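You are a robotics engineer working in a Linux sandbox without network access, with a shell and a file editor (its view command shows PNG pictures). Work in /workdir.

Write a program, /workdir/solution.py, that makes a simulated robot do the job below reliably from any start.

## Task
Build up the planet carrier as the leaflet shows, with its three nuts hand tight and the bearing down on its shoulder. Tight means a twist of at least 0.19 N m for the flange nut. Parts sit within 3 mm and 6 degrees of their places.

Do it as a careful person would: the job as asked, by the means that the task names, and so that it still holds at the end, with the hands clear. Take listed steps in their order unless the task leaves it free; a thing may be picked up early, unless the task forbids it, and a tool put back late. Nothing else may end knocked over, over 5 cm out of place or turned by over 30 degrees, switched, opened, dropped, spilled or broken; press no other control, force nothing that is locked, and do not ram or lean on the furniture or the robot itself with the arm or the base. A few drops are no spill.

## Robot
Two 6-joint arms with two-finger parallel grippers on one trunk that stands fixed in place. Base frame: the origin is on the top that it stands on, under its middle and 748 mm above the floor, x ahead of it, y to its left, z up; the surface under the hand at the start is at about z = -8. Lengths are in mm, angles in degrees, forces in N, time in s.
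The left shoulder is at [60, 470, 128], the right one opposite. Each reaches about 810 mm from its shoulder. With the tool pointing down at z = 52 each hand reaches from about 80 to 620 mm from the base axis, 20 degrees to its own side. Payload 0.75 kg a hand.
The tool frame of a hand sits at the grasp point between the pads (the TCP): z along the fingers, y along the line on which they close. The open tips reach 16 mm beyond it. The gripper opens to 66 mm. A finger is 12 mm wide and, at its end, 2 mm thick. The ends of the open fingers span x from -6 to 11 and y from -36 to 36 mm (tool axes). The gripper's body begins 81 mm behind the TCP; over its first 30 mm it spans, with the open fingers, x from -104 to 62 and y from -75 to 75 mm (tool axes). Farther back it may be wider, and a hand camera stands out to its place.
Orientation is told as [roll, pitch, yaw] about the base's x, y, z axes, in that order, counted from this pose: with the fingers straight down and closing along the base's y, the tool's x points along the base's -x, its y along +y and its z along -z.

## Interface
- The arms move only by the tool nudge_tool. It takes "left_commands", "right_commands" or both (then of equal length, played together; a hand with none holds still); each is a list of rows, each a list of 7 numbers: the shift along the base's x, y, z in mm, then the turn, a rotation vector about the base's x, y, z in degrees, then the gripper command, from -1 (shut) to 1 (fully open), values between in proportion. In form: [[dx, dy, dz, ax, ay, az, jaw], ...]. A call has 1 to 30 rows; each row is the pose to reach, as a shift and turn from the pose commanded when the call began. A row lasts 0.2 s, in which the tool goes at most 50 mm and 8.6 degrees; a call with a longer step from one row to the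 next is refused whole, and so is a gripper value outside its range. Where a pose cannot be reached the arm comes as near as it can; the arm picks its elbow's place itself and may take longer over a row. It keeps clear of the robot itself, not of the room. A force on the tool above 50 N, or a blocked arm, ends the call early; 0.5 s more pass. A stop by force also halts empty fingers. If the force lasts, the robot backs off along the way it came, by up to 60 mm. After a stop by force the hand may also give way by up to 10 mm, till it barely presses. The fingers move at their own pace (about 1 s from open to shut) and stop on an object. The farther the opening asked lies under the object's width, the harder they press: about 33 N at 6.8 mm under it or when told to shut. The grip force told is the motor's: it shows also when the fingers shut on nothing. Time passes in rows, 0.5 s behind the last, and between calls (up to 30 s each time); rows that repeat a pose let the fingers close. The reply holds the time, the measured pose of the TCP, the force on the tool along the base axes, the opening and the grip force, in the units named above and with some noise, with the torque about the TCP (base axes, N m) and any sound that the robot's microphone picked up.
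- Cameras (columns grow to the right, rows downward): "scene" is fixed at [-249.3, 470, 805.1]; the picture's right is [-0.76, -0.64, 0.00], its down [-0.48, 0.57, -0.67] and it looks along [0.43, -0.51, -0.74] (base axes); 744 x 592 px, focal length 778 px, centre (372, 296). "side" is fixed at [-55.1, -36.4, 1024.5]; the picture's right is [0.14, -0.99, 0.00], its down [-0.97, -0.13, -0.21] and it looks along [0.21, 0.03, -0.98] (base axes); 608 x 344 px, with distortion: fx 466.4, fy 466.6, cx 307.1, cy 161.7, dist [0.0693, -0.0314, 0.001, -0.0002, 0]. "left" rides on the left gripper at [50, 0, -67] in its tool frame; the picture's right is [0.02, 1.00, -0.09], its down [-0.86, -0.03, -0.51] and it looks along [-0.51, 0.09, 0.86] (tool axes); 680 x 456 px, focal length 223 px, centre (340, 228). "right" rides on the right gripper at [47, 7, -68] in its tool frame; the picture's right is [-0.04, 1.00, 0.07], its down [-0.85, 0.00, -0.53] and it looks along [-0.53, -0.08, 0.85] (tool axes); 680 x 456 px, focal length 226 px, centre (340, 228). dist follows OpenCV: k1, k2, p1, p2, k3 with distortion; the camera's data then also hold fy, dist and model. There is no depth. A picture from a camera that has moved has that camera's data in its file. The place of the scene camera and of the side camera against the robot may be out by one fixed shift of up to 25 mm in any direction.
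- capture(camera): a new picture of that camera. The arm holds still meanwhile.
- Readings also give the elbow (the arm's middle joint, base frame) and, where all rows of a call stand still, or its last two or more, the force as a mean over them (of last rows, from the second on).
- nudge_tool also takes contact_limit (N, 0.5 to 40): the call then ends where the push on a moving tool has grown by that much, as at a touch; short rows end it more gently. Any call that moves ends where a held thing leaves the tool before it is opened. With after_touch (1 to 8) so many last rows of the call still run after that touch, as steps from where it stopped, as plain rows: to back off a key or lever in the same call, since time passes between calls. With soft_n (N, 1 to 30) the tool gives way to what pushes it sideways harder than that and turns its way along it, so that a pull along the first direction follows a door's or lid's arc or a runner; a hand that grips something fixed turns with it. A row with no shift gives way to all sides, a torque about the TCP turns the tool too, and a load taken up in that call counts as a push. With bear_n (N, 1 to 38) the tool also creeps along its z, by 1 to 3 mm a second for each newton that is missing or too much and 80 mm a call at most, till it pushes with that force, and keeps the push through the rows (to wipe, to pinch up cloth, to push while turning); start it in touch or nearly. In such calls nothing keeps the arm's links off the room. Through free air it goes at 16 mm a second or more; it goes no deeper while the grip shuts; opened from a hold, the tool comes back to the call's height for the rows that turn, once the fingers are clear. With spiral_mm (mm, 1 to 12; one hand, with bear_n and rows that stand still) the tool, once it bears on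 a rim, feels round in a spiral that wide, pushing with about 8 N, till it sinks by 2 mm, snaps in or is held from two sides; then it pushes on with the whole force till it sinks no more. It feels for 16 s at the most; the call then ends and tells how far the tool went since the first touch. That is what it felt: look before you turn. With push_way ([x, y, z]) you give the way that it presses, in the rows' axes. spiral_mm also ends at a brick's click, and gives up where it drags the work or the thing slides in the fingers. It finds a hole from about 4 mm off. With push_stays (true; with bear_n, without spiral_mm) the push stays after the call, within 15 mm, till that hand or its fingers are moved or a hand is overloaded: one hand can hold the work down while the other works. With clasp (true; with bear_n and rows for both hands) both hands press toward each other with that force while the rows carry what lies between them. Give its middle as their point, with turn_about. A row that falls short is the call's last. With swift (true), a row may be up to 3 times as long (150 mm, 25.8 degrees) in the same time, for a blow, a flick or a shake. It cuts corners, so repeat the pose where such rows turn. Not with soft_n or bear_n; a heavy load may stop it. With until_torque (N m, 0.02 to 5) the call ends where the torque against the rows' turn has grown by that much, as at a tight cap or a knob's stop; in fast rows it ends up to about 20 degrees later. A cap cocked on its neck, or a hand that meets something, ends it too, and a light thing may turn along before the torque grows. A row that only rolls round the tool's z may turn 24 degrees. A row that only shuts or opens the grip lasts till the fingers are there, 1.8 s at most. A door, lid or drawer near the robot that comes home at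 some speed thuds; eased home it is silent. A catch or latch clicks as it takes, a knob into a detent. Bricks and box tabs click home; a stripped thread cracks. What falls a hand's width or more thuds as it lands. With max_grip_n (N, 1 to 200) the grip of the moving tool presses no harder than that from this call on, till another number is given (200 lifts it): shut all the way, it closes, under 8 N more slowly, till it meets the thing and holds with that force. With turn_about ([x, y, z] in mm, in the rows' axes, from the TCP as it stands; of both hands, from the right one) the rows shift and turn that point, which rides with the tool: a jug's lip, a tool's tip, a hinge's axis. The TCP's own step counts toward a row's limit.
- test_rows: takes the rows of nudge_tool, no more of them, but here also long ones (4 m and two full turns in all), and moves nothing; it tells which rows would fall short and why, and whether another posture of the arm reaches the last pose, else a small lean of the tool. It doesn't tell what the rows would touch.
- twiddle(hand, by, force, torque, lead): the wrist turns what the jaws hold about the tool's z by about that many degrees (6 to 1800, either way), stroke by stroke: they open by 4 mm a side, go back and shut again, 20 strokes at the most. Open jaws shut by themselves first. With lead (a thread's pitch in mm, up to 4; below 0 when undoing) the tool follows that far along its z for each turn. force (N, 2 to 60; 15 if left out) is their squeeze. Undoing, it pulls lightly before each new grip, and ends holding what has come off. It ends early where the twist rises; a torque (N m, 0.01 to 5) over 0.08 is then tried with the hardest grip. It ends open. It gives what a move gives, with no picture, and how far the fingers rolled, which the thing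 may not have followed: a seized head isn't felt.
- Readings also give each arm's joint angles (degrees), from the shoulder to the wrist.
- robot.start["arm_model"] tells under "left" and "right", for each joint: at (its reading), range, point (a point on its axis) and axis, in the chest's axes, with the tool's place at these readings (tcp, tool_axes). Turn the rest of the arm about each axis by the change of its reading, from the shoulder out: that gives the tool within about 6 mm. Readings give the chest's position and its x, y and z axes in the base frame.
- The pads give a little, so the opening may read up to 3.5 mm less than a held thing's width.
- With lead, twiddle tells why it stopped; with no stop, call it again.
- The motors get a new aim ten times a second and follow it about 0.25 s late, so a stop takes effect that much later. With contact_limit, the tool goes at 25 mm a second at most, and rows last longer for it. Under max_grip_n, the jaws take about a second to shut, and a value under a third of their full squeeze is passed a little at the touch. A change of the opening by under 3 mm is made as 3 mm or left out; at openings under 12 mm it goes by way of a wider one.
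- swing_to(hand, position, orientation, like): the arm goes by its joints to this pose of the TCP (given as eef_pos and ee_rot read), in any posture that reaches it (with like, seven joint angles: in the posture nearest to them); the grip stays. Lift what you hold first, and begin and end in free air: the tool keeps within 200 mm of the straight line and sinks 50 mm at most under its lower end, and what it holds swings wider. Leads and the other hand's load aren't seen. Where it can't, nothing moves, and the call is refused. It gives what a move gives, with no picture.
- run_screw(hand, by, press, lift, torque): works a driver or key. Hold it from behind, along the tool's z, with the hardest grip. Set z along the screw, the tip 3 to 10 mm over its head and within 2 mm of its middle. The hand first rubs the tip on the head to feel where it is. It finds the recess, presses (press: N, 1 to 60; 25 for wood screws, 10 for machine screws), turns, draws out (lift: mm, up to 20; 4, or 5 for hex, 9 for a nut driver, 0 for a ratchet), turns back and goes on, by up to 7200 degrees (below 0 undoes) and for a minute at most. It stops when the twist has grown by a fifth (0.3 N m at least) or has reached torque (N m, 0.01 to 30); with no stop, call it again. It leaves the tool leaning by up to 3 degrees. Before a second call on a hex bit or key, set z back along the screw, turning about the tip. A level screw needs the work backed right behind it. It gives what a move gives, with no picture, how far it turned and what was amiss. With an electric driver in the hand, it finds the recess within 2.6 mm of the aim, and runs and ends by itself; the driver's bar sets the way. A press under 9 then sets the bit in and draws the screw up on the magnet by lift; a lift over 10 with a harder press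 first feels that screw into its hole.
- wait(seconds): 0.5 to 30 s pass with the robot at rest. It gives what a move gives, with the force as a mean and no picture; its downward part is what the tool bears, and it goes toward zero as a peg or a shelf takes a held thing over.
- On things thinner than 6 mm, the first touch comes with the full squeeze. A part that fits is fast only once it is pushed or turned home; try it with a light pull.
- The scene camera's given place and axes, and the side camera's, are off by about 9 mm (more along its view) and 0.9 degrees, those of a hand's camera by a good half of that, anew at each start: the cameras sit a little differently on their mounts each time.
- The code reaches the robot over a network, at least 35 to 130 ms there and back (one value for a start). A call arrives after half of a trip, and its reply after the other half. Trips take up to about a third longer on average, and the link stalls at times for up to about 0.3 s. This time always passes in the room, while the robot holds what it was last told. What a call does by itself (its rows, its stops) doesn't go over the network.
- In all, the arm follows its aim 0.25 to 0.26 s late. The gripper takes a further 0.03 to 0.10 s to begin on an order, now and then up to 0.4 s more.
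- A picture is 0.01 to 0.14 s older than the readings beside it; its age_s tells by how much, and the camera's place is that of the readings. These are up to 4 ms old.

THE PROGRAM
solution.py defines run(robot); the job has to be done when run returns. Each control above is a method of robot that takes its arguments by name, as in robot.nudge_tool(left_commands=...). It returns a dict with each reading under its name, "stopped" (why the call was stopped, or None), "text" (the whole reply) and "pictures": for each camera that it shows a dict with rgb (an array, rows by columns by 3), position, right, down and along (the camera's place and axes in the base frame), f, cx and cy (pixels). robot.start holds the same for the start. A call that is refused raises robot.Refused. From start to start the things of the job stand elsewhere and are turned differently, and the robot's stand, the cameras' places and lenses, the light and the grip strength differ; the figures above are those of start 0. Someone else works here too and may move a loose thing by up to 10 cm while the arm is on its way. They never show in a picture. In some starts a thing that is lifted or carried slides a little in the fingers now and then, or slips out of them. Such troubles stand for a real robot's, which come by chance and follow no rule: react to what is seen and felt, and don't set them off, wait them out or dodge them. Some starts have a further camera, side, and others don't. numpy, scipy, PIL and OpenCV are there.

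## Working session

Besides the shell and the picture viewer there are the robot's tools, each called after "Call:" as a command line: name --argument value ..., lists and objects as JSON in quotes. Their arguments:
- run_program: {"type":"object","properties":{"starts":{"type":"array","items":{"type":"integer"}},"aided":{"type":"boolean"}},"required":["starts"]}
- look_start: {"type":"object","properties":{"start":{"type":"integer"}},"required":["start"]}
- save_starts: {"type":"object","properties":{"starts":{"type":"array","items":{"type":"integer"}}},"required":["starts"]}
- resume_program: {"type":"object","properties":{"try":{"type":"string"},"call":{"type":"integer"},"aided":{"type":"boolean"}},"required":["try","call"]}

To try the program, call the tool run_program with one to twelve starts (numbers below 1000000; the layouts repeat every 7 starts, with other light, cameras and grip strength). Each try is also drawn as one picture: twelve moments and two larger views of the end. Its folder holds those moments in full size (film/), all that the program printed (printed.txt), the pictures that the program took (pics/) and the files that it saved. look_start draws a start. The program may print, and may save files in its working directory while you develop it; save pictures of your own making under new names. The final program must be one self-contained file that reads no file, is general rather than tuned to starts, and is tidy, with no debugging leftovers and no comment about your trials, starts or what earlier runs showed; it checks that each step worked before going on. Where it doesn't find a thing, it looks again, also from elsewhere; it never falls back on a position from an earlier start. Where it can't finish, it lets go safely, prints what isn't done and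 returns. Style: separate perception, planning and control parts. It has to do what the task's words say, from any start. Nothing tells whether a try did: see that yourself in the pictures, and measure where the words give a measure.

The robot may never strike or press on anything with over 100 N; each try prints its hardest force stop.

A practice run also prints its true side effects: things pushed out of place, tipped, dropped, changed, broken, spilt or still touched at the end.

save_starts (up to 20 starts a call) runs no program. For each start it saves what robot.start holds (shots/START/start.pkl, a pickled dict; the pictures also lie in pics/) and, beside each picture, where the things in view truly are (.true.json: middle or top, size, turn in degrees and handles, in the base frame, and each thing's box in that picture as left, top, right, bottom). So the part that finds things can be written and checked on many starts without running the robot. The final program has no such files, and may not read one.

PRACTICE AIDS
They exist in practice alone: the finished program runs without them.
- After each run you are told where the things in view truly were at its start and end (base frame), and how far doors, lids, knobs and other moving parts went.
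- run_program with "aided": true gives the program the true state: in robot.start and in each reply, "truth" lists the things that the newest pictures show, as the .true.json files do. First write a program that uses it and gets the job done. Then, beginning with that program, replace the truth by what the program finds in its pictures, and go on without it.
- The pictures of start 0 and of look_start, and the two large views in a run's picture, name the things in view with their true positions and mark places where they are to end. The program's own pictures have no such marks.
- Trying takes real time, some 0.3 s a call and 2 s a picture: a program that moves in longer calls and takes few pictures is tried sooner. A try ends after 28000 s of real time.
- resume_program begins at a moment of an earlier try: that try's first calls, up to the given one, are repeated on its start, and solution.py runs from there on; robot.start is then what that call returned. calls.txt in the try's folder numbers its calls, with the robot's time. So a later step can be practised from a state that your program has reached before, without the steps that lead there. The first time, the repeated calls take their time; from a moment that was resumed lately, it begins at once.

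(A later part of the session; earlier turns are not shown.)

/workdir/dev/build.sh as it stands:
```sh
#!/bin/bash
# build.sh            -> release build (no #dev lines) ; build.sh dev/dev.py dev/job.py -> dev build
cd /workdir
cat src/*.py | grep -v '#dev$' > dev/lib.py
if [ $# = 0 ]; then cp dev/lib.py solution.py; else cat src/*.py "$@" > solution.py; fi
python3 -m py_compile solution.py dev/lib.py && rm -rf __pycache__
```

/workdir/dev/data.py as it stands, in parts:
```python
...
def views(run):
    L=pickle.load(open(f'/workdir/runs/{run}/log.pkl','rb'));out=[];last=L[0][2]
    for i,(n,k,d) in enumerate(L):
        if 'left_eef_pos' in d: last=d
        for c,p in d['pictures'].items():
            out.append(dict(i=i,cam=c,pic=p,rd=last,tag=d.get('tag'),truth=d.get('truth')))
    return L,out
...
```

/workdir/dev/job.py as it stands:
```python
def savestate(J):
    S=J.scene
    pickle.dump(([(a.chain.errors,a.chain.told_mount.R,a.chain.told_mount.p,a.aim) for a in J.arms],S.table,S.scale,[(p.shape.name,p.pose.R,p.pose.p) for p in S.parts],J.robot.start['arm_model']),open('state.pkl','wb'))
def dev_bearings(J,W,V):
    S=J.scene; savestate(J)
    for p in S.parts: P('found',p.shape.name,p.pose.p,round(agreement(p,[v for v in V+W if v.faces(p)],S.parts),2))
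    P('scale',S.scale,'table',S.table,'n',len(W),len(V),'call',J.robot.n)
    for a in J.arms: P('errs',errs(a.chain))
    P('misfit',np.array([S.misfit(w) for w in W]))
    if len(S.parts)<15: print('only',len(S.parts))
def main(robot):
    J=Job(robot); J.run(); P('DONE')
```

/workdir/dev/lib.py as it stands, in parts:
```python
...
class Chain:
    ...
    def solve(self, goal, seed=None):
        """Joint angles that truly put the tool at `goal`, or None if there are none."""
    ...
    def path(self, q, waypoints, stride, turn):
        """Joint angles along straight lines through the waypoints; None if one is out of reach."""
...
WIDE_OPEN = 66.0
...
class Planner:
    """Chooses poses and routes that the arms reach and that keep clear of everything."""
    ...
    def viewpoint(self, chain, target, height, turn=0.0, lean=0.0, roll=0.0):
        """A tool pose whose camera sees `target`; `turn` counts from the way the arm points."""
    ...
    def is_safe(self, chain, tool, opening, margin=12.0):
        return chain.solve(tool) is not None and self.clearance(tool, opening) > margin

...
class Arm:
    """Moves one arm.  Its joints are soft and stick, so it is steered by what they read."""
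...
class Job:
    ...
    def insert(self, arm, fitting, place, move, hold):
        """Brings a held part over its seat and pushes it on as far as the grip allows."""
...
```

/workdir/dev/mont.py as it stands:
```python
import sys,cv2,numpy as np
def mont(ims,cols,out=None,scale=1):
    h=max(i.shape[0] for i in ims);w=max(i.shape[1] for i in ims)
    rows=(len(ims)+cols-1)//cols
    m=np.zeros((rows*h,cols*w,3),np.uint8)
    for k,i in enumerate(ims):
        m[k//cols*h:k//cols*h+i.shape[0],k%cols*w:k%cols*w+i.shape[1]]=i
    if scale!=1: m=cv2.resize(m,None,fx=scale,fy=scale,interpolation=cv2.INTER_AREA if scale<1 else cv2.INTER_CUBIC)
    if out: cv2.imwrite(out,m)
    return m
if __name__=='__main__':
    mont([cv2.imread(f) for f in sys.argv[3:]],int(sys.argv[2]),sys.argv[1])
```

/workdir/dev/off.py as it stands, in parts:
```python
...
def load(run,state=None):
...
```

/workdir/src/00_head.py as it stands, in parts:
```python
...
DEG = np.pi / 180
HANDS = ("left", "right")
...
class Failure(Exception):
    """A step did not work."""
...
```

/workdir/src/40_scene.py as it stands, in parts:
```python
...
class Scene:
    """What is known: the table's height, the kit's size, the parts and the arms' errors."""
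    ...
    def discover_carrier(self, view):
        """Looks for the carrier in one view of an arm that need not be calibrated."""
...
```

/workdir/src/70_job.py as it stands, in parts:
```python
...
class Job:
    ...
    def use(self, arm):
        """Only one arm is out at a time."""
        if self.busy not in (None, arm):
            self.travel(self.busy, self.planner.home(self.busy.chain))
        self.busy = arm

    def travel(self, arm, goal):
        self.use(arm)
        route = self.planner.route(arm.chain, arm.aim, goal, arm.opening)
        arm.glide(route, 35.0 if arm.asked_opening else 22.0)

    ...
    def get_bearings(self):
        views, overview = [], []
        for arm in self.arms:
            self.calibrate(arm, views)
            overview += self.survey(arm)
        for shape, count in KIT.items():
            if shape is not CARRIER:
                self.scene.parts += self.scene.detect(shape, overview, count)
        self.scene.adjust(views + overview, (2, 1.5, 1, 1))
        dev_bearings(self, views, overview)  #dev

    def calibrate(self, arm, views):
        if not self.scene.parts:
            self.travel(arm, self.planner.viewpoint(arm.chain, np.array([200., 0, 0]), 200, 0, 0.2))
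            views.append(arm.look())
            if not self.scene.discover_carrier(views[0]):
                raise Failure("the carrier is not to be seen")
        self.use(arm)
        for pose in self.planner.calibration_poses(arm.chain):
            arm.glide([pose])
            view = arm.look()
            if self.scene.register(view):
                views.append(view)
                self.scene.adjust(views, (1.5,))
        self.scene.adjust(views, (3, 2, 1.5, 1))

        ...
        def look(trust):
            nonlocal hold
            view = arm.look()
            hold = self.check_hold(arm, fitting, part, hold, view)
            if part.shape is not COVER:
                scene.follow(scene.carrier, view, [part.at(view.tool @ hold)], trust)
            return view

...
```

```bash
cd /workdir && ls runs shots | head -60; cat > tmp/t1.py <<'E'
import sys; sys.path.insert(0,'dev')
from off import *
for k in range(7):
    st=pickle.load(open(f'shots/{k}/start.pkl','rb'))
    class R: start=st
    arms=[Arm(R,h) for h in HANDS]; S=Scene(a.chain for a in arms); pl=Planner(S)
    c=arms[0].chain
    out=[]
    for h,lean,tg in [(200,.2,(200,0,0)),(180,.1,(200,0,0)),(180,0,(200,0,0)),(160,0,(200,-10,0)),(170,.1,(200,10,0))]:
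        v=pl.viewpoint(c,np.array(tg,float),h,0,lean); q=c.solve(v)
        out.append((v.p.round(),None if q is None else round(q[2]/DEG)))
    print(k,c.shoulder,out)
print(c.limits/DEG)
E
python3 tmp/t1.py
```

```text
runs:
002_start1
003_start0
004_start0
004_start12
004_start3
004_start4
005_start3
006_start3
007_start3
008_start3
009_start3
010_start3
011_start3
012_start3
013_start3
014_start3
015_start0

shots:
0
1
10
11
12
13
14
15
16
17
18
19
2
3
4
5
6
7
8
9
0 [ 60.  469.8 128. ] [(array([186., -42., 192.]), None), (array([183., -25., 172.]), 43), (array([178.,  -7., 172.]), 61), (array([180., -21., 152.]), 60), (array([184., -15., 162.]), 51)]
1 [ 60.  469.9 128.1] [(array([179.,  -6., 192.]), 37), (array([176.,   9., 172.]), 60), (array([171.,  27., 172.]), 74), (array([175.,  11., 152.]), 72), (array([178.,  17., 162.]), 65)]
2 [ 59.9 469.8 128. ] [(array([218.,  -2., 192.]), 31), (array([212.,  13., 172.]), 58), (array([207.,  31., 172.]), 72), (array([208.,  15., 152.]), 70), (array([213.,  21., 162.]), 63)]
3 [ 60.  470.1 128. ] [(array([205.,   5., 192.]), 40), (array([200.,  20., 172.]), 61), (array([195.,  38., 172.]), 75), (array([197.,  21., 152.]), 73), (array([201.,  27., 162.]), 66)]
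4 [ 60.  470.  127.9] [(array([195., -15., 192.]), 24), (array([191.,   1., 172.]), 55), (array([186.,  18., 172.]), 70), (array([189.,   3., 152.]), 68), (array([192.,   9., 162.]), 60)]
5 [ 59.9 470.  127.9] [(array([189., -37., 192.]), None), (array([185., -20., 172.]), 45), (array([180.,  -3., 172.]), 63), (array([183., -16., 152.]), 61), (array([186., -11., 162.]), 53)]
6 [ 60.1 470.  128. ] [(array([200., -30., 192.]), None), (array([196., -14., 172.]), 47), (array([191.,   4., 172.]), 64), (array([193., -11., 152.]), 62), (array([197.,  -5., 162.]), 54)]
[[-175.  175.]
 [-104.   70.]
 [   2.  178.]
 [-175.  175.]
 [-105.  126.]
 [-175.  175.]]
```

View /workdir/start0/pics/000_scene.png

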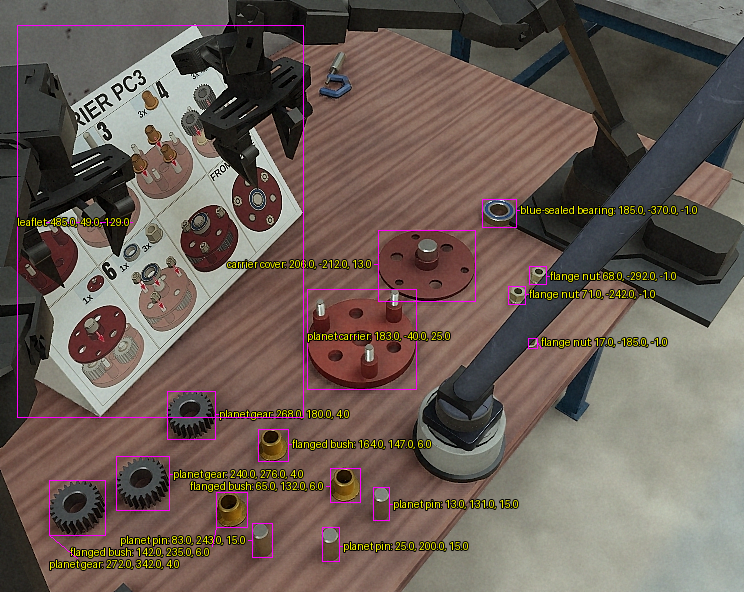

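```bash
cd /workdir && python3 - <<'E'
p='src/70_job.py'; s=open(p).read()
s=s.replace('''        views, overview = [], []
        for arm in self.arms:
''','''        views, overview = [self.find_carrier()], []
        for arm in self.arms:
''')
s=s.replace('''    def calibrate(self, arm, views):
        if not self.scene.parts:
            self.travel(arm, self.planner.viewpoint(arm.chain, np.array([200., 0, 0]), 200, 0, 0.2))
            views.append(arm.look())
            if not self.scene.discover_carrier(views[0]):
                raise Failure("the carrier is not to be seen")
        self.use(arm)
''','''    def find_carrier(self):
        for (x, y), arm in itertools.product([(200, 0), (130, 60), (270, 80), (200, 200)], self.arms):
            target = np.array([x, y * np.sign(arm.chain.shoulder[1]), 0.0])
            pose = self.planner.viewpoint(arm.chain, target, 175.0)
            if self.planner.is_safe(arm.chain, pose, WIDE_OPEN):
                self.travel(arm, pose)
                view = arm.look()
                if self.scene.discover_carrier(view):
                    return view
        raise Failure("the carrier is not to be seen")

    def calibrate(self, arm, views):
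        self.use(arm)
''')
open(p,'w').write(s)
E
dev/build.sh dev/dev.py dev/job.py
```

```text
(no output)
```

Call:
run_program --starts '[0,3]' --aided true

```text
start 0: the program ran to its end; ended at 1377 s after 1135 calls; force stops 0; side effects: pc nut0 is still touched; picture: runs/016_start0/film.png
truly, at the start (base frame, mm): planet pin middle [13.0, 131.0, 15.0], turned -48.0 degrees; flanged bush middle [65.0, 132.0, 6.0], turned -73.0 degrees; planet gear middle [268.0, 180.0, 4.0], turned -90.0 degrees; planet pin middle [25.0, 200.0, 15.0], turned -117.0 degrees; flanged bush middle [164.0, 147.0, 6.0], turned -113.0 degrees; planet gear middle [240.0, 276.0, 4.0], turned -117.0 degrees; planet pin middle [83.0, 243.0, 15.0], turned -98.0 degrees; flanged bush middle [142.0, 235.0, 6.0], turned -108.0 degrees; planet gear middle [272.0, 342.0, 4.0], turned -28.0 degrees; carrier cover middle [206.0, -212.0, 13.0], turned -66.0 degrees; blue-sealed bearing middle [185.0, -370.0, -1.0], turned -119.0 degrees; flange nut middle [17.0, -185.0, -1.0], turned -105.0 degrees; flange nut middle [71.0, -242.0, -1.0], turned -97.0 degrees; flange nut middle [68.0, -292.0, -1.0], turned -85.0 degrees; leaflet middle [485.0, 49.0, 129.0], turned -82.0 degrees; planet carrier middle [183.0, -40.0, 25.0], turned -130.0 degrees
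truly, at the end (base frame, mm): planet pin middle [136.0, -54.0, 18.0], turned -141.0 degrees; flanged bush middle [136.0, -54.0, 21.0], turned -131.0 degrees; planet gear middle [136.0, -54.0, 22.0], turned -150.0 degrees; planet pin middle [195.0, -6.0, 18.0], turned -96.0 degrees; flanged bush middle [207.0, -81.0, 21.0], turned -155.0 degrees; planet gear middle [207.0, -81.0, 22.0], turned -170.0 degrees; planet pin middle [207.0, -81.0, 18.0], turned -87.0 degrees; flanged bush middle [195.0, -6.0, 21.0], turned -84.0 degrees; planet gear middle [195.0, -6.0, 22.0], turned -12.0 degrees; carrier cover middle [179.0, -47.0, 56.0], turned -21.0 degrees; blue-sealed bearing middle [185.0, -370.0, -1.0], turned -119.0 degrees; flange nut middle [30.0, -183.0, -1.0], turned 82.0 degrees; flange nut middle [235.0, -38.0, 49.0], turned -157.0 degrees; flange nut middle [144.0, -4.0, 49.0], turned -96.0 degrees; planet carrier middle [180.0, -47.0, 25.0], turned -141.0 degrees; leaflet middle [485.0, 49.0, 129.0], turned -82.0 degrees
450 the left arm was stopped: stopped in row 7 (left hand): the held thing left the tool; the commanded pose is now the measured one
tamp gear 1.6
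630 the left arm was stopped: stopped in row 8 (left hand): the held thing left the tool; the commanded pose is now the measured one
664 the left arm was stopped: stopped in row 11 (left hand): the held thing left the tool; the commanded pose is now the measured one
808 the right arm was stopped: stopped in row 8 (right hand): the held thing left the tool; the commanded pose is now the measured one
1134 the fingers missed the nut
ine 1418, in recover
    raise Failure("still holding")
<run_path>.Failure: still holding

start 3: the program ran to its end; ended at 1359 s after 1151 calls; force stops 0; side effects: the hand isn't clear of pc nut2; pc nut2 was turned back after it was tightened; picture: runs/016_start3/film.png
truly, at the start (base frame, mm): planet pin middle [206.0, 202.0, 16.0], turned -106.0 degrees; flanged bush middle [77.0, 130.0, 7.0], turned -111.0 degrees; planet gear middle [242.0, 130.0, 6.0], turned -89.0 degrees; planet pin middle [38.0, 158.0, 16.0], turned -100.0 degrees; flanged bush middle [118.0, 213.0, 7.0], turned -64.0 degrees; planet gear middle [277.0, 230.0, 6.0], turned -96.0 degrees; planet pin middle [87.0, 299.0, 16.0], turned -85.0 degrees; flanged bush middle [315.0, 282.0, 7.0], turned -97.0 degrees; planet gear middle [236.0, 326.0, 6.0], turned -74.0 degrees; carrier cover middle [188.0, -174.0, 14.0], turned -88.0 degrees; blue-sealed bearing middle [209.0, -387.0, 1.0], turned -74.0 degrees; flange nut middle [53.0, -119.0, 2.0], turned -112.0 degrees; flange nut middle [-4.0, -199.0, 2.0], turned -67.0 degrees; flange nut middle [55.0, -308.0, 2.0], turned -83.0 degrees; leaflet middle [462.0, -23.0, 136.0], turned -80.0 degrees; planet carrier middle [201.0, -19.0, 24.0], turned -67.0 degrees
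truly, at the end (base frame, mm): planet pin middle [234.0, -6.0, 18.0], turned -111.0 degrees; flanged bush middle [196.0, -60.0, 20.0], turned -117.0 degrees; planet gear middle [234.0, -5.0, 22.0], turned -99.0 degrees; planet pin middle [196.0, -60.0, 18.0], turned -82.0 degrees; flanged bush middle [234.0, -6.0, 20.0], turned -59.0 degrees; planet gear middle [196.0, -60.0, 22.0], turned -29.0 degrees; planet pin middle [168.0, 0.0, 18.0], turned -100.0 degrees; flanged bush middle [168.0, 0.0, 20.0], turned -113.0 degrees; planet gear middle [168.0, 0.0, 22.0], turned -2.0 degrees; carrier cover middle [200.0, -22.0, 51.0], turned -65.0 degrees; blue-sealed bearing middle [209.0, -387.0, 1.0], turned -74.0 degrees; flange nut middle [53.0, -119.0, 2.0], turned -112.0 degrees; flange nut middle [204.0, 26.0, 45.0], turned 157.0 degrees; flange nut middle [156.0, -42.0, 50.0], turned 41.0 degrees; planet carrier middle [200.0, -22.0, 24.0], turned -65.0 degrees; leaflet middle [462.0, -23.0, 136.0], turned -80.0 degrees
142 retry pin
346 the bush has moved
tamp gear 11.3
tamp gear 11.2
Refused: row 1 steps farther than a row can; nothing moved
```

View /workdir/runs/016_start0/film.png

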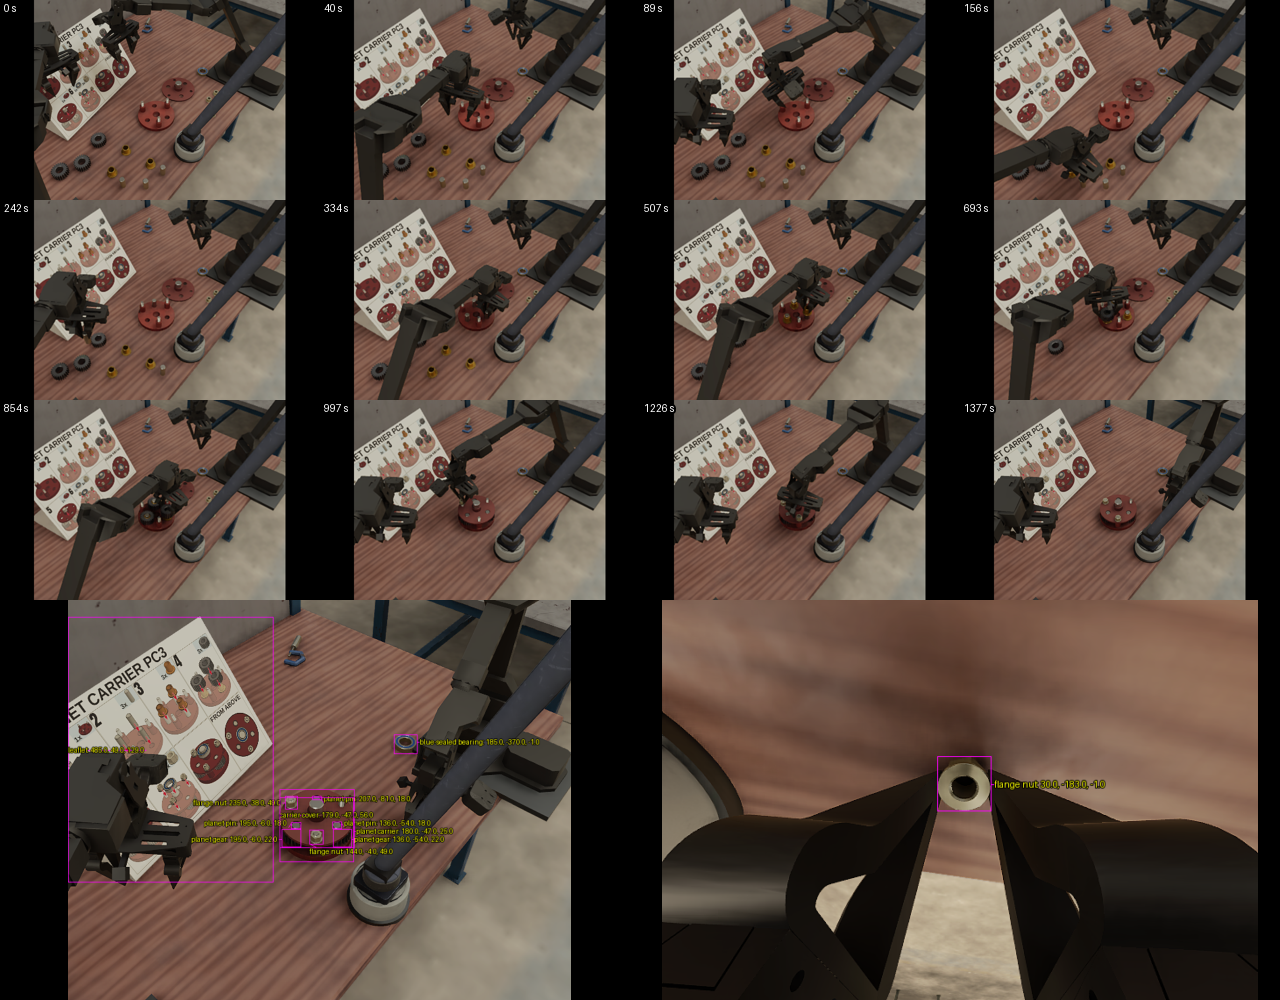

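```bash
cd /workdir; grep -v '^  press\|^found' runs/016_start0/dbg.txt | cut -c1-130 | head -270
```

```text
scale 1.0746114665360984 table -6.76725310229262 n 24 20 call 92
errs [-0.08 -0.72 -0.04 -0.79  2.51 -2.67  1.09  1.15 -0.29 -0.01  0.77  0.04  0.82  0.3   0.2  -1.19 -0.16 -3.37 -0.48 -0.31  0.1
errs [ 0.24  0.1  -0.11  0.18 -0.03 -4.52 -1.09 -1.16  0.12  0.06 -0.01  0.13  0.87  0.73  0.24 -1.39 -2.75 -1.82 -0.45  0.   -0.3
misfit [0.2  0.37 0.22 0.35 0.17 0.15 0.35 0.36 0.21 0.11 0.23 0.24 0.11 0.18 0.05 0.24 0.11 0.23 0.19 0.38 0.17 0.42 0.11 0.19]
TAKE 92 left pin [ 77.72 243.61  -7.34] [270.63   0.   290.21]
follow pin [0.4  0.37 0.52] -0.0 0.68 0.68
follow pin [-0.17 -0.01  0.  ] -0.0 0.71 0.71
shut [-0.44  1.19 -1.04] -1.3937834645775737
follow pin [-0.46 -0.08  0.04] 0.1 0.55 0.55
hold pin [ 0.01  0.01 -0.18] [-0.   -0.04 -0.99] 0.66 0.67
follow carrier [-0.27  0.61  0.04] 0.0 0.81 0.81
hold pin [ 0.1  -0.02 -0.15] [-0.01 -0.02  0.21] 0.66 0.66
follow carrier [-0.2  -0.51 -0.12] -0.0 0.8 0.8
above 137 [-0.47  0.11  2.85] [74. 48. 49.  0. 81.  7.]
pressed 0.3
follow carrier [ 0.21 -0.13  0.14] -0.0 0.74 0.74
on_seat pin -0.88 0.52
follow carrier [-0.11  0.02  0.11] -0.0 0.82 0.82
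on_seat pin -1.15 0.7
TAKE 151 left pin [ 19.18 200.72  -7.34] [260.29   0.   290.18]
follow pin [0.44 0.23 0.51] -0.0 0.7 0.7
follow pin [0.08 0.09 0.08] 0.0 0.67 0.67
shut [ 0.09  0.42 -0.1 ] -1.6937834645775744
follow pin [-0.11 -0.42  0.02] 0.0 0.6 0.6
hold pin [ 0.05 -0.03 -0.36] [-0.02 -0.05 -1.43] 0.69 0.62
follow carrier [ 0.32 -0.14 -0.38] 0.1 0.82 0.82
hold pin [ 0.07 -0.08  0.05] [-0.01 -0.03  0.28] 0.68 0.71
follow carrier [-0.04  0.16  0.11] 0.1 0.79 0.79
above 195 [-0.12 -0.09  0.67] [75. 31. 80. -0. 67.  8.]
pressed 0.2
follow carrier [ 0.31 -0.36  0.4 ] -0.0 0.75 0.75
on_seat pin -0.74 0.65
follow carrier [-0.31 -0.11 -0.36] -0.1 0.78 0.78
on_seat pin -1.26 0.66
TAKE 208 left pin [  7.72 131.06  -6.96] [ -6.68   0.   270.24]
follow pin [-0.21  0.11  0.17] -0.0 0.65 0.65
follow pin [ 0.06 -0.11  0.04] 0.0 0.64 0.64
shut [ 0.39  1.89 -0.78] -1.3937834645775737
follow pin [0.4  1.29 0.13] -0.0 0.61 0.6
hold pin [ 0.07 -0.04 -0.  ] [ 0.02 -0.04 -1.2 ] 0.73 0.71
follow carrier [-0.09  0.49 -0.25] -0.0 0.75 0.75
hold pin [ 0.1   0.05 -0.13] [ 0.02 -0.02  0.2 ] 0.63 0.62
follow carrier [ 0.1  -0.24  0.55] -0.1 0.71 0.71
above 245 [0.32 0.04 2.97] [82. 41. 63. -1. 75. -5.]
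pressed -0.6
follow carrier [ 0.15 -0.18 -0.12] 0.0 0.72 0.72
on_seat pin -0.21 0.68
follow carrier [-0.09 -0.01  0.25] 0.0 0.73 0.73
on_seat pin -0.97 0.74
TAKE 259 left bush [158.88 148.78  -7.01] [280.68   0.   250.18]
follow bush [ 0.04 -0.16  0.09] -0.0 0.8 0.8
follow bush [0.16 0.21 0.24] -0.0 0.75 0.75
shut [-0.79  0.19 -1.02] -0.6041465305261156
follow bush [-0.61 -0.22  0.14] 0.0 0.68 0.71
hold bush [ 0.25 -0.18 -0.32] [-0.01 -0.14 -4.03] 0.6 0.71
follow carrier [ 0.01  0.17 -0.29] -0.1 0.78 0.77
hold bush [ 0.07  0.02 -0.34] [-0.   -0.05 -0.15] 0.73 0.73
follow carrier [ 0.02 -0.09  0.02] -0.0 0.76 0.76
above 293 [-0.    0.57  0.54] [ 75.  48.  47.  -0.  83. -32.]
pressed 1.0
follow carrier [-1.19  1.19 -0.38] 0.2 0.66 0.66
on_seat bush -3.08 0.56
follow carrier [0.05 0.47 0.22] 0.1 0.75 0.75
on_seat bush -1.9 0.71
TAKE 312 left bush [136.12 236.87  -6.9 ] [287.11   0.   -39.67]
follow bush [ 0.18 -0.12  0.06] 0.0 0.78 0.78
follow bush [0.02 0.14 0.16] -0.0 0.76 0.76
shut [-0.42  0.42 -1.6 ] -0.6041465305261156
follow bush [-0.39 -0.08  0.1 ] 0.0 0.72 0.74
hold bush [ 0.33 -0.17 -0.26] [ 0.   -0.04  0.09] 0.65 0.68
follow carrier [ 0.07  0.34 -0.41] 0.4 0.8 0.8
hold bush [-0.02  0.04  0.  ] [ 0.   -0.05  0.89] 0.71 0.71
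follow carrier [ 0.   -0.39  0.22] -0.0 0.77 0.77
above 353 [0.04 0.58 1.69] [75. 30. 80. -0. 69. 38.]
pressed 1.0
follow carrier [ 0.38 -0.26  0.14] 0.1 0.72 0.72
on_seat bush -0.42 0.79
follow carrier [-0.33 -0.04 -0.18] -0.1 0.71 0.71
on_seat bush -0.62 0.69
TAKE 371 left bush [ 59.52 132.97  -6.71] [318.39   0.   270.62]
follow bush [-0.01  0.19  0.11] -0.0 0.75 0.75
follow bush [ 0.14 -0.01 -0.01] 0.0 0.76 0.76
shut [ 0.03  1.58 -0.94] -0.6041465305261156
follow bush [0.58 0.46 0.11] 0.0 0.66 0.71
hold bush [ 0.44  0.24 -0.81] [ 0.04 -0.11 -3.26] 0.65 0.71
follow carrier [-0.22  0.57  0.01] -0.0 0.73 0.73
hold bush [ 0.14  0.11 -0.31] [ 0.01 -0.06 -1.35] 0.74 0.74
follow carrier [ 0.21 -0.31  0.13] -0.1 0.72 0.72
above 411 [-0.19  0.09  0.45] [82. 40. 62.  0. 77. -4.]
pressed 1.8
follow carrier [ 0.   -0.65  0.12] 0.0 0.68 0.68
on_seat bush 0.06 0.79
follow carrier [-0.11  0.16  0.09] 0.2 0.72 0.72
on_seat bush -0.54 0.76
TAKE 427 left gear [262.65 182.69  -7.37] [294.88   0.   250.65]
follow gear [-0.17  0.16  0.74] -0.0 0.79 0.79
follow gear [ 0.21 -0.4  -0.17] 0.1 0.7 0.7
shut [-0.18 -0.82  0.13] -1.0305733268049195
follow gear [-0.69 -0.26  0.07] 0.1 0.63 0.63
STOP stopped in row 7 (left hand): the held thing left the tool; the commanded pose is now the measured one
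FAILURE 450 the left arm was stopped: stopped in row 7 (left hand): the held thing left the tool; the commanded pose is now the me
TAKE 452 left gear [234.49 278.75  -6.98] [293.06   0.   250.65]
follow gear [-0.36  0.15  0.37] 0.1 0.8 0.8
follow gear [ 0.28 -0.07  0.09] 0.0 0.74 0.74
shut [-1.12  1.07 -0.37] -1.2305733268049224
follow gear [-0.54 -0.34 -0.  ] -0.1 0.65 0.65
hold gear [ 0.17 -0.06 -0.19] [ 0.01 -0.01  0.02] 0.77 0.76
follow carrier [0.11 0.03 0.01] 0.0 0.76 0.76
hold gear [ 0.08 -0.01 -0.13] [ 0.01 -0.    0.02] 0.75 0.75
follow carrier [-0.08 -0.05  0.23] 0.0 0.73 0.73
above 488 [ 0.47 -0.35  2.82] [ 75.  47.  49.  -0.  81. -32.]
pressed 0.5
follow carrier [-0.2  -0.1  -0.22] 0.1 0.67 0.67
on_seat gear 0.81 0.82
follow carrier [ 0.17  0.14 -0.18] -0.1 0.75 0.75
on_seat gear 1.52 0.85
TAMP 1.6373362857188596
tamped [ 0.86 -1.45 -2.18]
follow carrier [0.12 0.   0.09] 0.1 0.75 0.75
on_seat gear 1.1 0.85
TAKE 533 left gear [266.15 344.25  -6.96] [293.88   0.   -39.17]
follow gear [-0.23  0.23  0.31] 0.0 0.77 0.77
follow gear [ 0.06  0.08 -0.09] 0.0 0.71 0.71
shut [-0.46  0.89 -1.22] -1.2305733268049224
follow gear [ 0.03 -0.31 -0.  ] -0.1 0.63 0.63
hold gear [0.05 0.   0.04] [ 0.    0.02 -0.02] 0.63 0.63
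follow carrier [ 0.13 -0.26 -0.32] 0.1 0.79 0.79
hold gear [ 0.08 -0.01 -0.19] [ 0.02  0.01 -0.03] 0.56 0.56
follow carrier [-0.16  0.16 -0.05] 0.0 0.75 0.75
above 580 [ 0.2  -1.1   1.03] [75. 30. 80. -0. 67. 39.]
pressed 0.9
follow carrier [-0.09 -0.07  0.21] -0.1 0.67 0.67
on_seat gear 0.73 0.79
follow carrier [-0.1   0.14 -0.18] 0.1 0.74 0.74
on_seat gear 0.98 0.83
search gear [array([247.48, 207.84,  -6.87])]
TAKE 608 left gear [247.48 207.84  -6.87] [301.89   0.   260.87]
follow gear [-0.11  0.07  0.15] -0.0 0.76 0.76
follow gear [ 0.06 -0.05 -0.19] 0.0 0.69 0.69
shut [ 0.59  0.21 -0.17] -0.8305733268049238
follow gear [0.63 0.09 0.13] -0.1 0.65 0.65
STOP stopped in row 8 (left hand): the held thing left the tool; the commanded pose is now the measured one
FAILURE 630 the left arm was stopped: stopped in row 8 (left hand): the held thing left the tool; the commanded pose is now the me
search gear [array([237.24, 188.78,  -7.09])]
TAKE 642 left gear [237.24 188.78  -7.09] [295.54   0.   260.87]
follow gear [-0.25  0.5   0.44] 0.2 0.76 0.76
follow gear [ 0.24 -0.43 -0.15] -0.0 0.71 0.71
shut [-0.16 -0.1   0.63] -1.0305733268049195
follow gear [-0.1   0.02  0.06] 0.0 0.63 0.63
STOP stopped in row 11 (left hand): the held thing left the tool; the commanded pose is now the measured one
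FAILURE 664 the left arm was stopped: stopped in row 11 (left hand): the held thing left the tool; the commanded pose is now the m
search gear [array([207.38, 117.8 ,  -6.66])]
TAKE 676 left gear [207.38 117.8   -6.66] [285.84   0.   260.87]
follow gear [0.12 0.7  0.09] -0.0 0.81 0.81
follow gear [-0.14 -0.41  0.05] 0.0 0.74 0.74
shut [-0.67  0.34 -0.9 ] -1.2305733268049224
follow gear [-0.66 -0.5  -0.1 ] -0.1 0.64 0.64
hold gear [ 0.17 -0.03 -0.27] [0.02 0.   0.05] 0.71 0.7
follow carrier [0.15 0.15 0.31] -0.1 0.7 0.7
hold gear [ 0.15  0.   -0.13] [ 0.02 -0.   -0.03] 0.7 0.71
follow carrier [0.03 0.05 0.12] -0.1 0.68 0.68
above 715 [-0.66  0.21  2.94] [ 82.  41.  62.   0.  76. -15.]
pressed 0.7
follow carrier [ 0.19 -0.03 -0.  ] 0.1 0.66 0.66
on_seat gear 0.72 0.83
follow carrier [-0.08 -0.37  0.32] -0.0 0.71 0.71
on_seat gear 1.01 0.91
TAKE 731 right cover [ 203.88 -211.86   -6.79] [64.04  0.   80.77]
follow cover [-0.16  0.   -0.08] 0.1 0.79 0.79
follow cover [ 0.23 -0.01 -0.06] -0.1 0.79 0.79
shut [ 0.39 -0.17  0.83] -0.6652866634024619
follow cover [0.12 0.06 0.01] -0.0 0.82 0.82
hold cover [-0.83 -0.03  0.02] [-0.04 -1.62 -0.12] 0.51 0.78
hold cover [-0.03 -0.08 -0.01] [-0.14  0.03 -0.16] 0.78 0.78
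above 770 [-0.32 -0.08  1.22] [ 75.  22.  84.  -2.  75. -40.]
pressed 0.1
on_seat cover -0.2 0.78
on_seat cover -0.17 0.76
TAKE 786 right nut [  14.36 -185.94   -6.6 ] [105.16   0.    80.77]
follow nut [-0.14  0.21 -0.17] 1.3 0.84 0.84
follow nut [ 0.19 -0.07 -0.01] -0.9 0.83 0.83
shut [ 1.03  0.08 -0.75] -1.068394931113673
follow nut [0.43 0.13 0.07] 0.7 0.81 0.81
STOP stopped in row 8 (right hand): the held thing left the tool; the commanded pose is now the measured one
FAILURE 808 the right arm was stopped: stopped in row 8 (right hand): the held thing left the tool; the commanded pose is now the 
TAKE 810 right nut [  68.35 -242.12   -6.66] [113.35   0.    80.77]
follow nut [ 0.21  0.14 -0.09] 0.8 0.81 0.8
follow nut [-0.11  0.16 -0.02] -0.3 0.85 0.85
shut [-0.14 -0.32 -0.5 ] -1.068394931113673
follow nut [-0.28 -0.28  0.09] 0.2 0.86 0.86
hold nut [ 0.18  0.04 -0.16] [ 0.01 -0.01  2.8 ] 0.71 0.73
follow carrier [-0.82 -0.33 -0.22] -0.2 0.78 0.78
hold nut [ 0.12 -0.04 -0.3 ] [-0.01  0.01  0.07] 0.73 0.75
follow carrier [-0.08  0.23 -0.04] 0.1 0.76 0.76
above 845 [-0.03 -0.27  2.48] [69. 28. 78.  0. 74. -7.]
pressed 9.2
follow carrier [ 0.03 -0.26 -0.11] -0.1 0.78 0.78
on_seat nut 7.88 0.58
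range -157.18343867891946 152.81656132108054
stroke 853 152 [ 0.8  0.2 -0.9] 0.03 17.2
follow carrier [ 0.19 -0.26  0.62] -0.1 0.65 0.66
on_seat nut 6.65 0.73
regrip [0.31 0.49 1.07] [-0.51  0.08  0.11] 17.2
stroke 866 153 [-0.3 -5.4 -3.1] 0.07 17.2
follow carrier [-0.23 -3.19 -0.11] -2.4 0.69 0.69
on_seat nut 5.48 0.74
regrip [-0.03  0.25 -0.29] [ 0.07 -0.16  0.3 ] 17.2
stroke 881 153 [-0.4 -0.6 -0.2] 0.06 17.2
follow carrier [-0.08 -0.67  0.22] -0.6 0.67 0.68
on_seat nut 4.24 0.77
regrip [ 0.26  0.29 -2.1 ] [0.03 0.12 0.12] 17.2
stroke 891 153 [-0.5 -2.5  0.3] 0.06 17.2
follow carrier [ 0.08  0.04 -0.14] 0.1 0.7 0.7
on_seat nut 2.77 0.8
regrip [0.67 1.14 0.24] [ 0.35  0.27 -0.02] 17.2
stroke 901 153 [-0.8 -1.4 -0.2] 0.1 17.2
follow carrier [ 0.19  0.08 -0.07] 0.2 0.69 0.69
on_seat nut 1.6 0.81
regrip [ 0.58  0.62 -1.31] [ 0.18 -0.07  0.16] 17.2
stroke 914 153 [-0.5 -1.4 -0.1] 0.1 17.2
follow carrier [0.18 0.07 0.1 ] -0.2 0.67 0.66
on_seat nut 0.36 0.8
regrip [ 0.45  0.26 -0.12] [ 0.12 -0.11 -0.03] 17.2
STOP stopped in row 9 (right hand): the torque grew by the amount asked; the commanded pose is now the measured one
stroke 923 72 [0.2 1.1 0.1] -0.43 17.4
follow carrier [-0.23  0.64 -0.45] -0.6 0.72 0.73
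on_seat nut 0.45 0.77
regrip [-0.    0.01  0.69] [ 0.04 -1.19  0.81] 17.4
 tighten 74.1 [234.5 -24.9  64.9] [-1.6 -1.6  9.2] 0.51 17.4
 rest 0.39
follow carrier [ 0.18  0.11 -0.18] -0.3 0.73 0.73
on_seat nut 0.71 0.74
TAKE 942 right nut [  66.04 -292.87   -6.72] [65.23  0.   76.72]
follow nut [ 0.01  0.08 -0.06] 0.9 0.76 0.76
follow nut [ 0.12  0.21 -0.  ] -1.4 0.82 0.82
shut [-0.3  -0.59 -0.05] -1.068394931113673
follow nut [-0.38 -0.46  0.08] -0.9 0.77 0.77
hold nut [ 0.19 -0.02 -0.26] [0.   0.01 0.65] 0.74 0.75
follow carrier [-0.1  -0.03  0.07] -0.4 0.77 0.77
hold nut [ 0.09 -0.06 -0.27] [-0.    0.   -0.77] 0.76 0.78
follow carrier [-0.04  0.03  0.13] 0.2 0.79 0.79
above 982 [-0.29  0.34  1.25] [80. 27. 81. -0. 73.  8.]
pressed 9.4
follow carrier [-0.09 -0.06 -0.03] 0.1 0.79 0.79
on_seat nut 8.31 0.63
range -41.926542138088045 158.07345786191195
stroke 990 157 [ 0.2  0.3 -1.6] 0.09 17.4
follow carrier [ 0.04 -0.32 -0.29] 0.1 0.73 0.73
on_seat nut 7.25 0.66
regrip [ 0.33  0.43 -2.02] [-0.9   0.15  1.77] 17.2
stroke 999 157 [0.3 0.8 0.6] 0.06 17.4
follow carrier [-0.16 -0.82  0.1 ] 0.3 0.67 0.72
on_seat nut 6.1 0.68
regrip [-0.06  0.86  0.64] [-0.62 -0.08  0.62] 17.2
stroke 1008 157 [-1.6 -4.5  0.4] 0.08 17.4
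follow carrier [-0.14 -0.31  0.06] 0.2 0.75 0.75
on_seat nut 5.79 0.72
regrip [ 0.51  0.37 -0.76] [-0.51 -0.01  0.72] 17.2
stroke 1016 157 [-0.5 -1.1  0.2] 0.04 17.4
follow carrier [0.26 0.25 0.1 ] 0.1 0.76 0.76
on_seat nut 4.99 0.72
regrip [0.22 0.65 0.56] [-0.5  -0.04 -0.15] 17.2
stroke 1025 157 [-0.7 -2.7 -0.8] 0.03 17.4
follow carrier [0.13 0.64 0.11] 0.2 0.75 0.75
on_seat nut 4.6 0.75
regrip [-0.22  1.13  0.58] [-0.24 -0.05 -0.41] 17.2
stroke 1033 157 [-0.6 -4.6 -0.3] 0.07 17.4
follow carrier [-0.22 -0.27 -0.26] -0.4 0.76 0.76
on_seat nut 3.52 0.79
regrip [ 0.39 -0.14  0.8 ] [-0.51 -0.12  0.7 ] 17.2
```

```bash
cd /workdir && for r in 016_start0 016_start3; do ls -l --time-style=full-iso runs/$r/ov | sed -n '2p;$p' | cut -c30-; ls -l --time-style=full-iso runs/$r/ | cut -c24-; done; du -sh runs/016*; df -h . | tail -1; grep -v '^  press\|^found\|^follow carrier' runs/016_start0/dbg.txt | cut -c1-130 | tail -42 | head -30
```

```text
96 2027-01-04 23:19:12.698131671 +0000 0095_follow.jpg
62 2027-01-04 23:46:12.899514194 +0000 1135_trouble.jpg

t     25781 1970-01-01 00:00:00.000000000 +0000 calls.txt
t     23561 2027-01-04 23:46:12.902200009 +0000 dbg.txt
t      4096 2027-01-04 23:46:47.090201451 +0000 film
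t   1370737 1970-01-01 00:00:00.000000000 +0000 film.png
t 181487229 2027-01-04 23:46:13.010200013 +0000 log.pkl
t     12288 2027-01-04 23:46:12.894200008 +0000 ov
t     16384 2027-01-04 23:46:12.876750817 +0000 pics
t       672 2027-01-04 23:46:12.902200009 +0000 printed.txt
t     75594 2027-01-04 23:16:41.532336614 +0000 solution.py
t      5251 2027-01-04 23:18:53.975908655 +0000 state.pkl
68 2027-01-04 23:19:19.635079088 +0000 0101_follow.jpg
53 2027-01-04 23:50:15.595567773 +0000 1150_seat.jpg

t     26235 1970-01-01 00:00:00.000000000 +0000 calls.txt
t     26130 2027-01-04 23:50:15.786210253 +0000 dbg.txt
t      4096 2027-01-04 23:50:39.170211239 +0000 film
t   1368674 1970-01-01 00:00:00.000000000 +0000 film.png
t 154604996 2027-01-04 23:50:15.874210257 +0000 log.pkl
t      4096 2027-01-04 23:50:15.590210245 +0000 ov
t     12288 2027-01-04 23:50:15.437933721 +0000 pics
t       158 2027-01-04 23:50:15.790210253 +0000 printed.txt
t     75594 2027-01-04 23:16:45.302921531 +0000 solution.py
t      5251 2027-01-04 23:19:00.185763147 +0000 state.pkl
296M	runs/016_start0
261M	runs/016_start3
/dev/vda        252G  3.4G   78G   5% /
 rest 0.26
 tighten 29.2 [141.6  -0.1  65. ] [-0.9 -1.7 13. ] 0.44 17.4
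 rest 0.29
 tighten 30.8 [141.7  -0.1  65. ] [ 0.5 -3.7 11.7] 0.55 17.4
 rest 0.35
on_seat nut 1.23 0.75
search nut [array([  27.28, -183.16,   -6.8 ])]
TAKE 1115 right nut [  27.28 -183.16   -6.8 ] [190.35   0.    69.91]
follow nut [-2.41 -0.09 -0.  ] 18.5 0.42 0.42
follow nut [-0.73  0.1   0.04] -0.8 0.32 0.34
shut [-0.8  -0.24  0.04] 3.5316050688863285
FAILURE 1134 the fingers missed the nut
Traceback (most recent call last):
  File "solution.py", line 1407, in mount_somehow
    return self.mount(fitting, place)
           ~~~~~~~~~~^^^^^^^^^^^^^^^^
  File "solution.py", line 1435, in mount
    self.insert(arm, fitting, place, move, self.take(move, fitting))
                                           ~~~~~~~~~^^^^^^^^^^^^^^^
  File "solution.py", line 1359, in take
    raise Failure("the fingers missed the %s" % part.shape.name)
<run_path>.Failure: the fingers missed the nut

During handling of the above exception, another exception occurred:

Traceback (most recent call last):
  File "solution.py", line 1600, in run
    try: main(spy)
         ~~~~^^^^^
  File "solution.py", line 1614, in main
```

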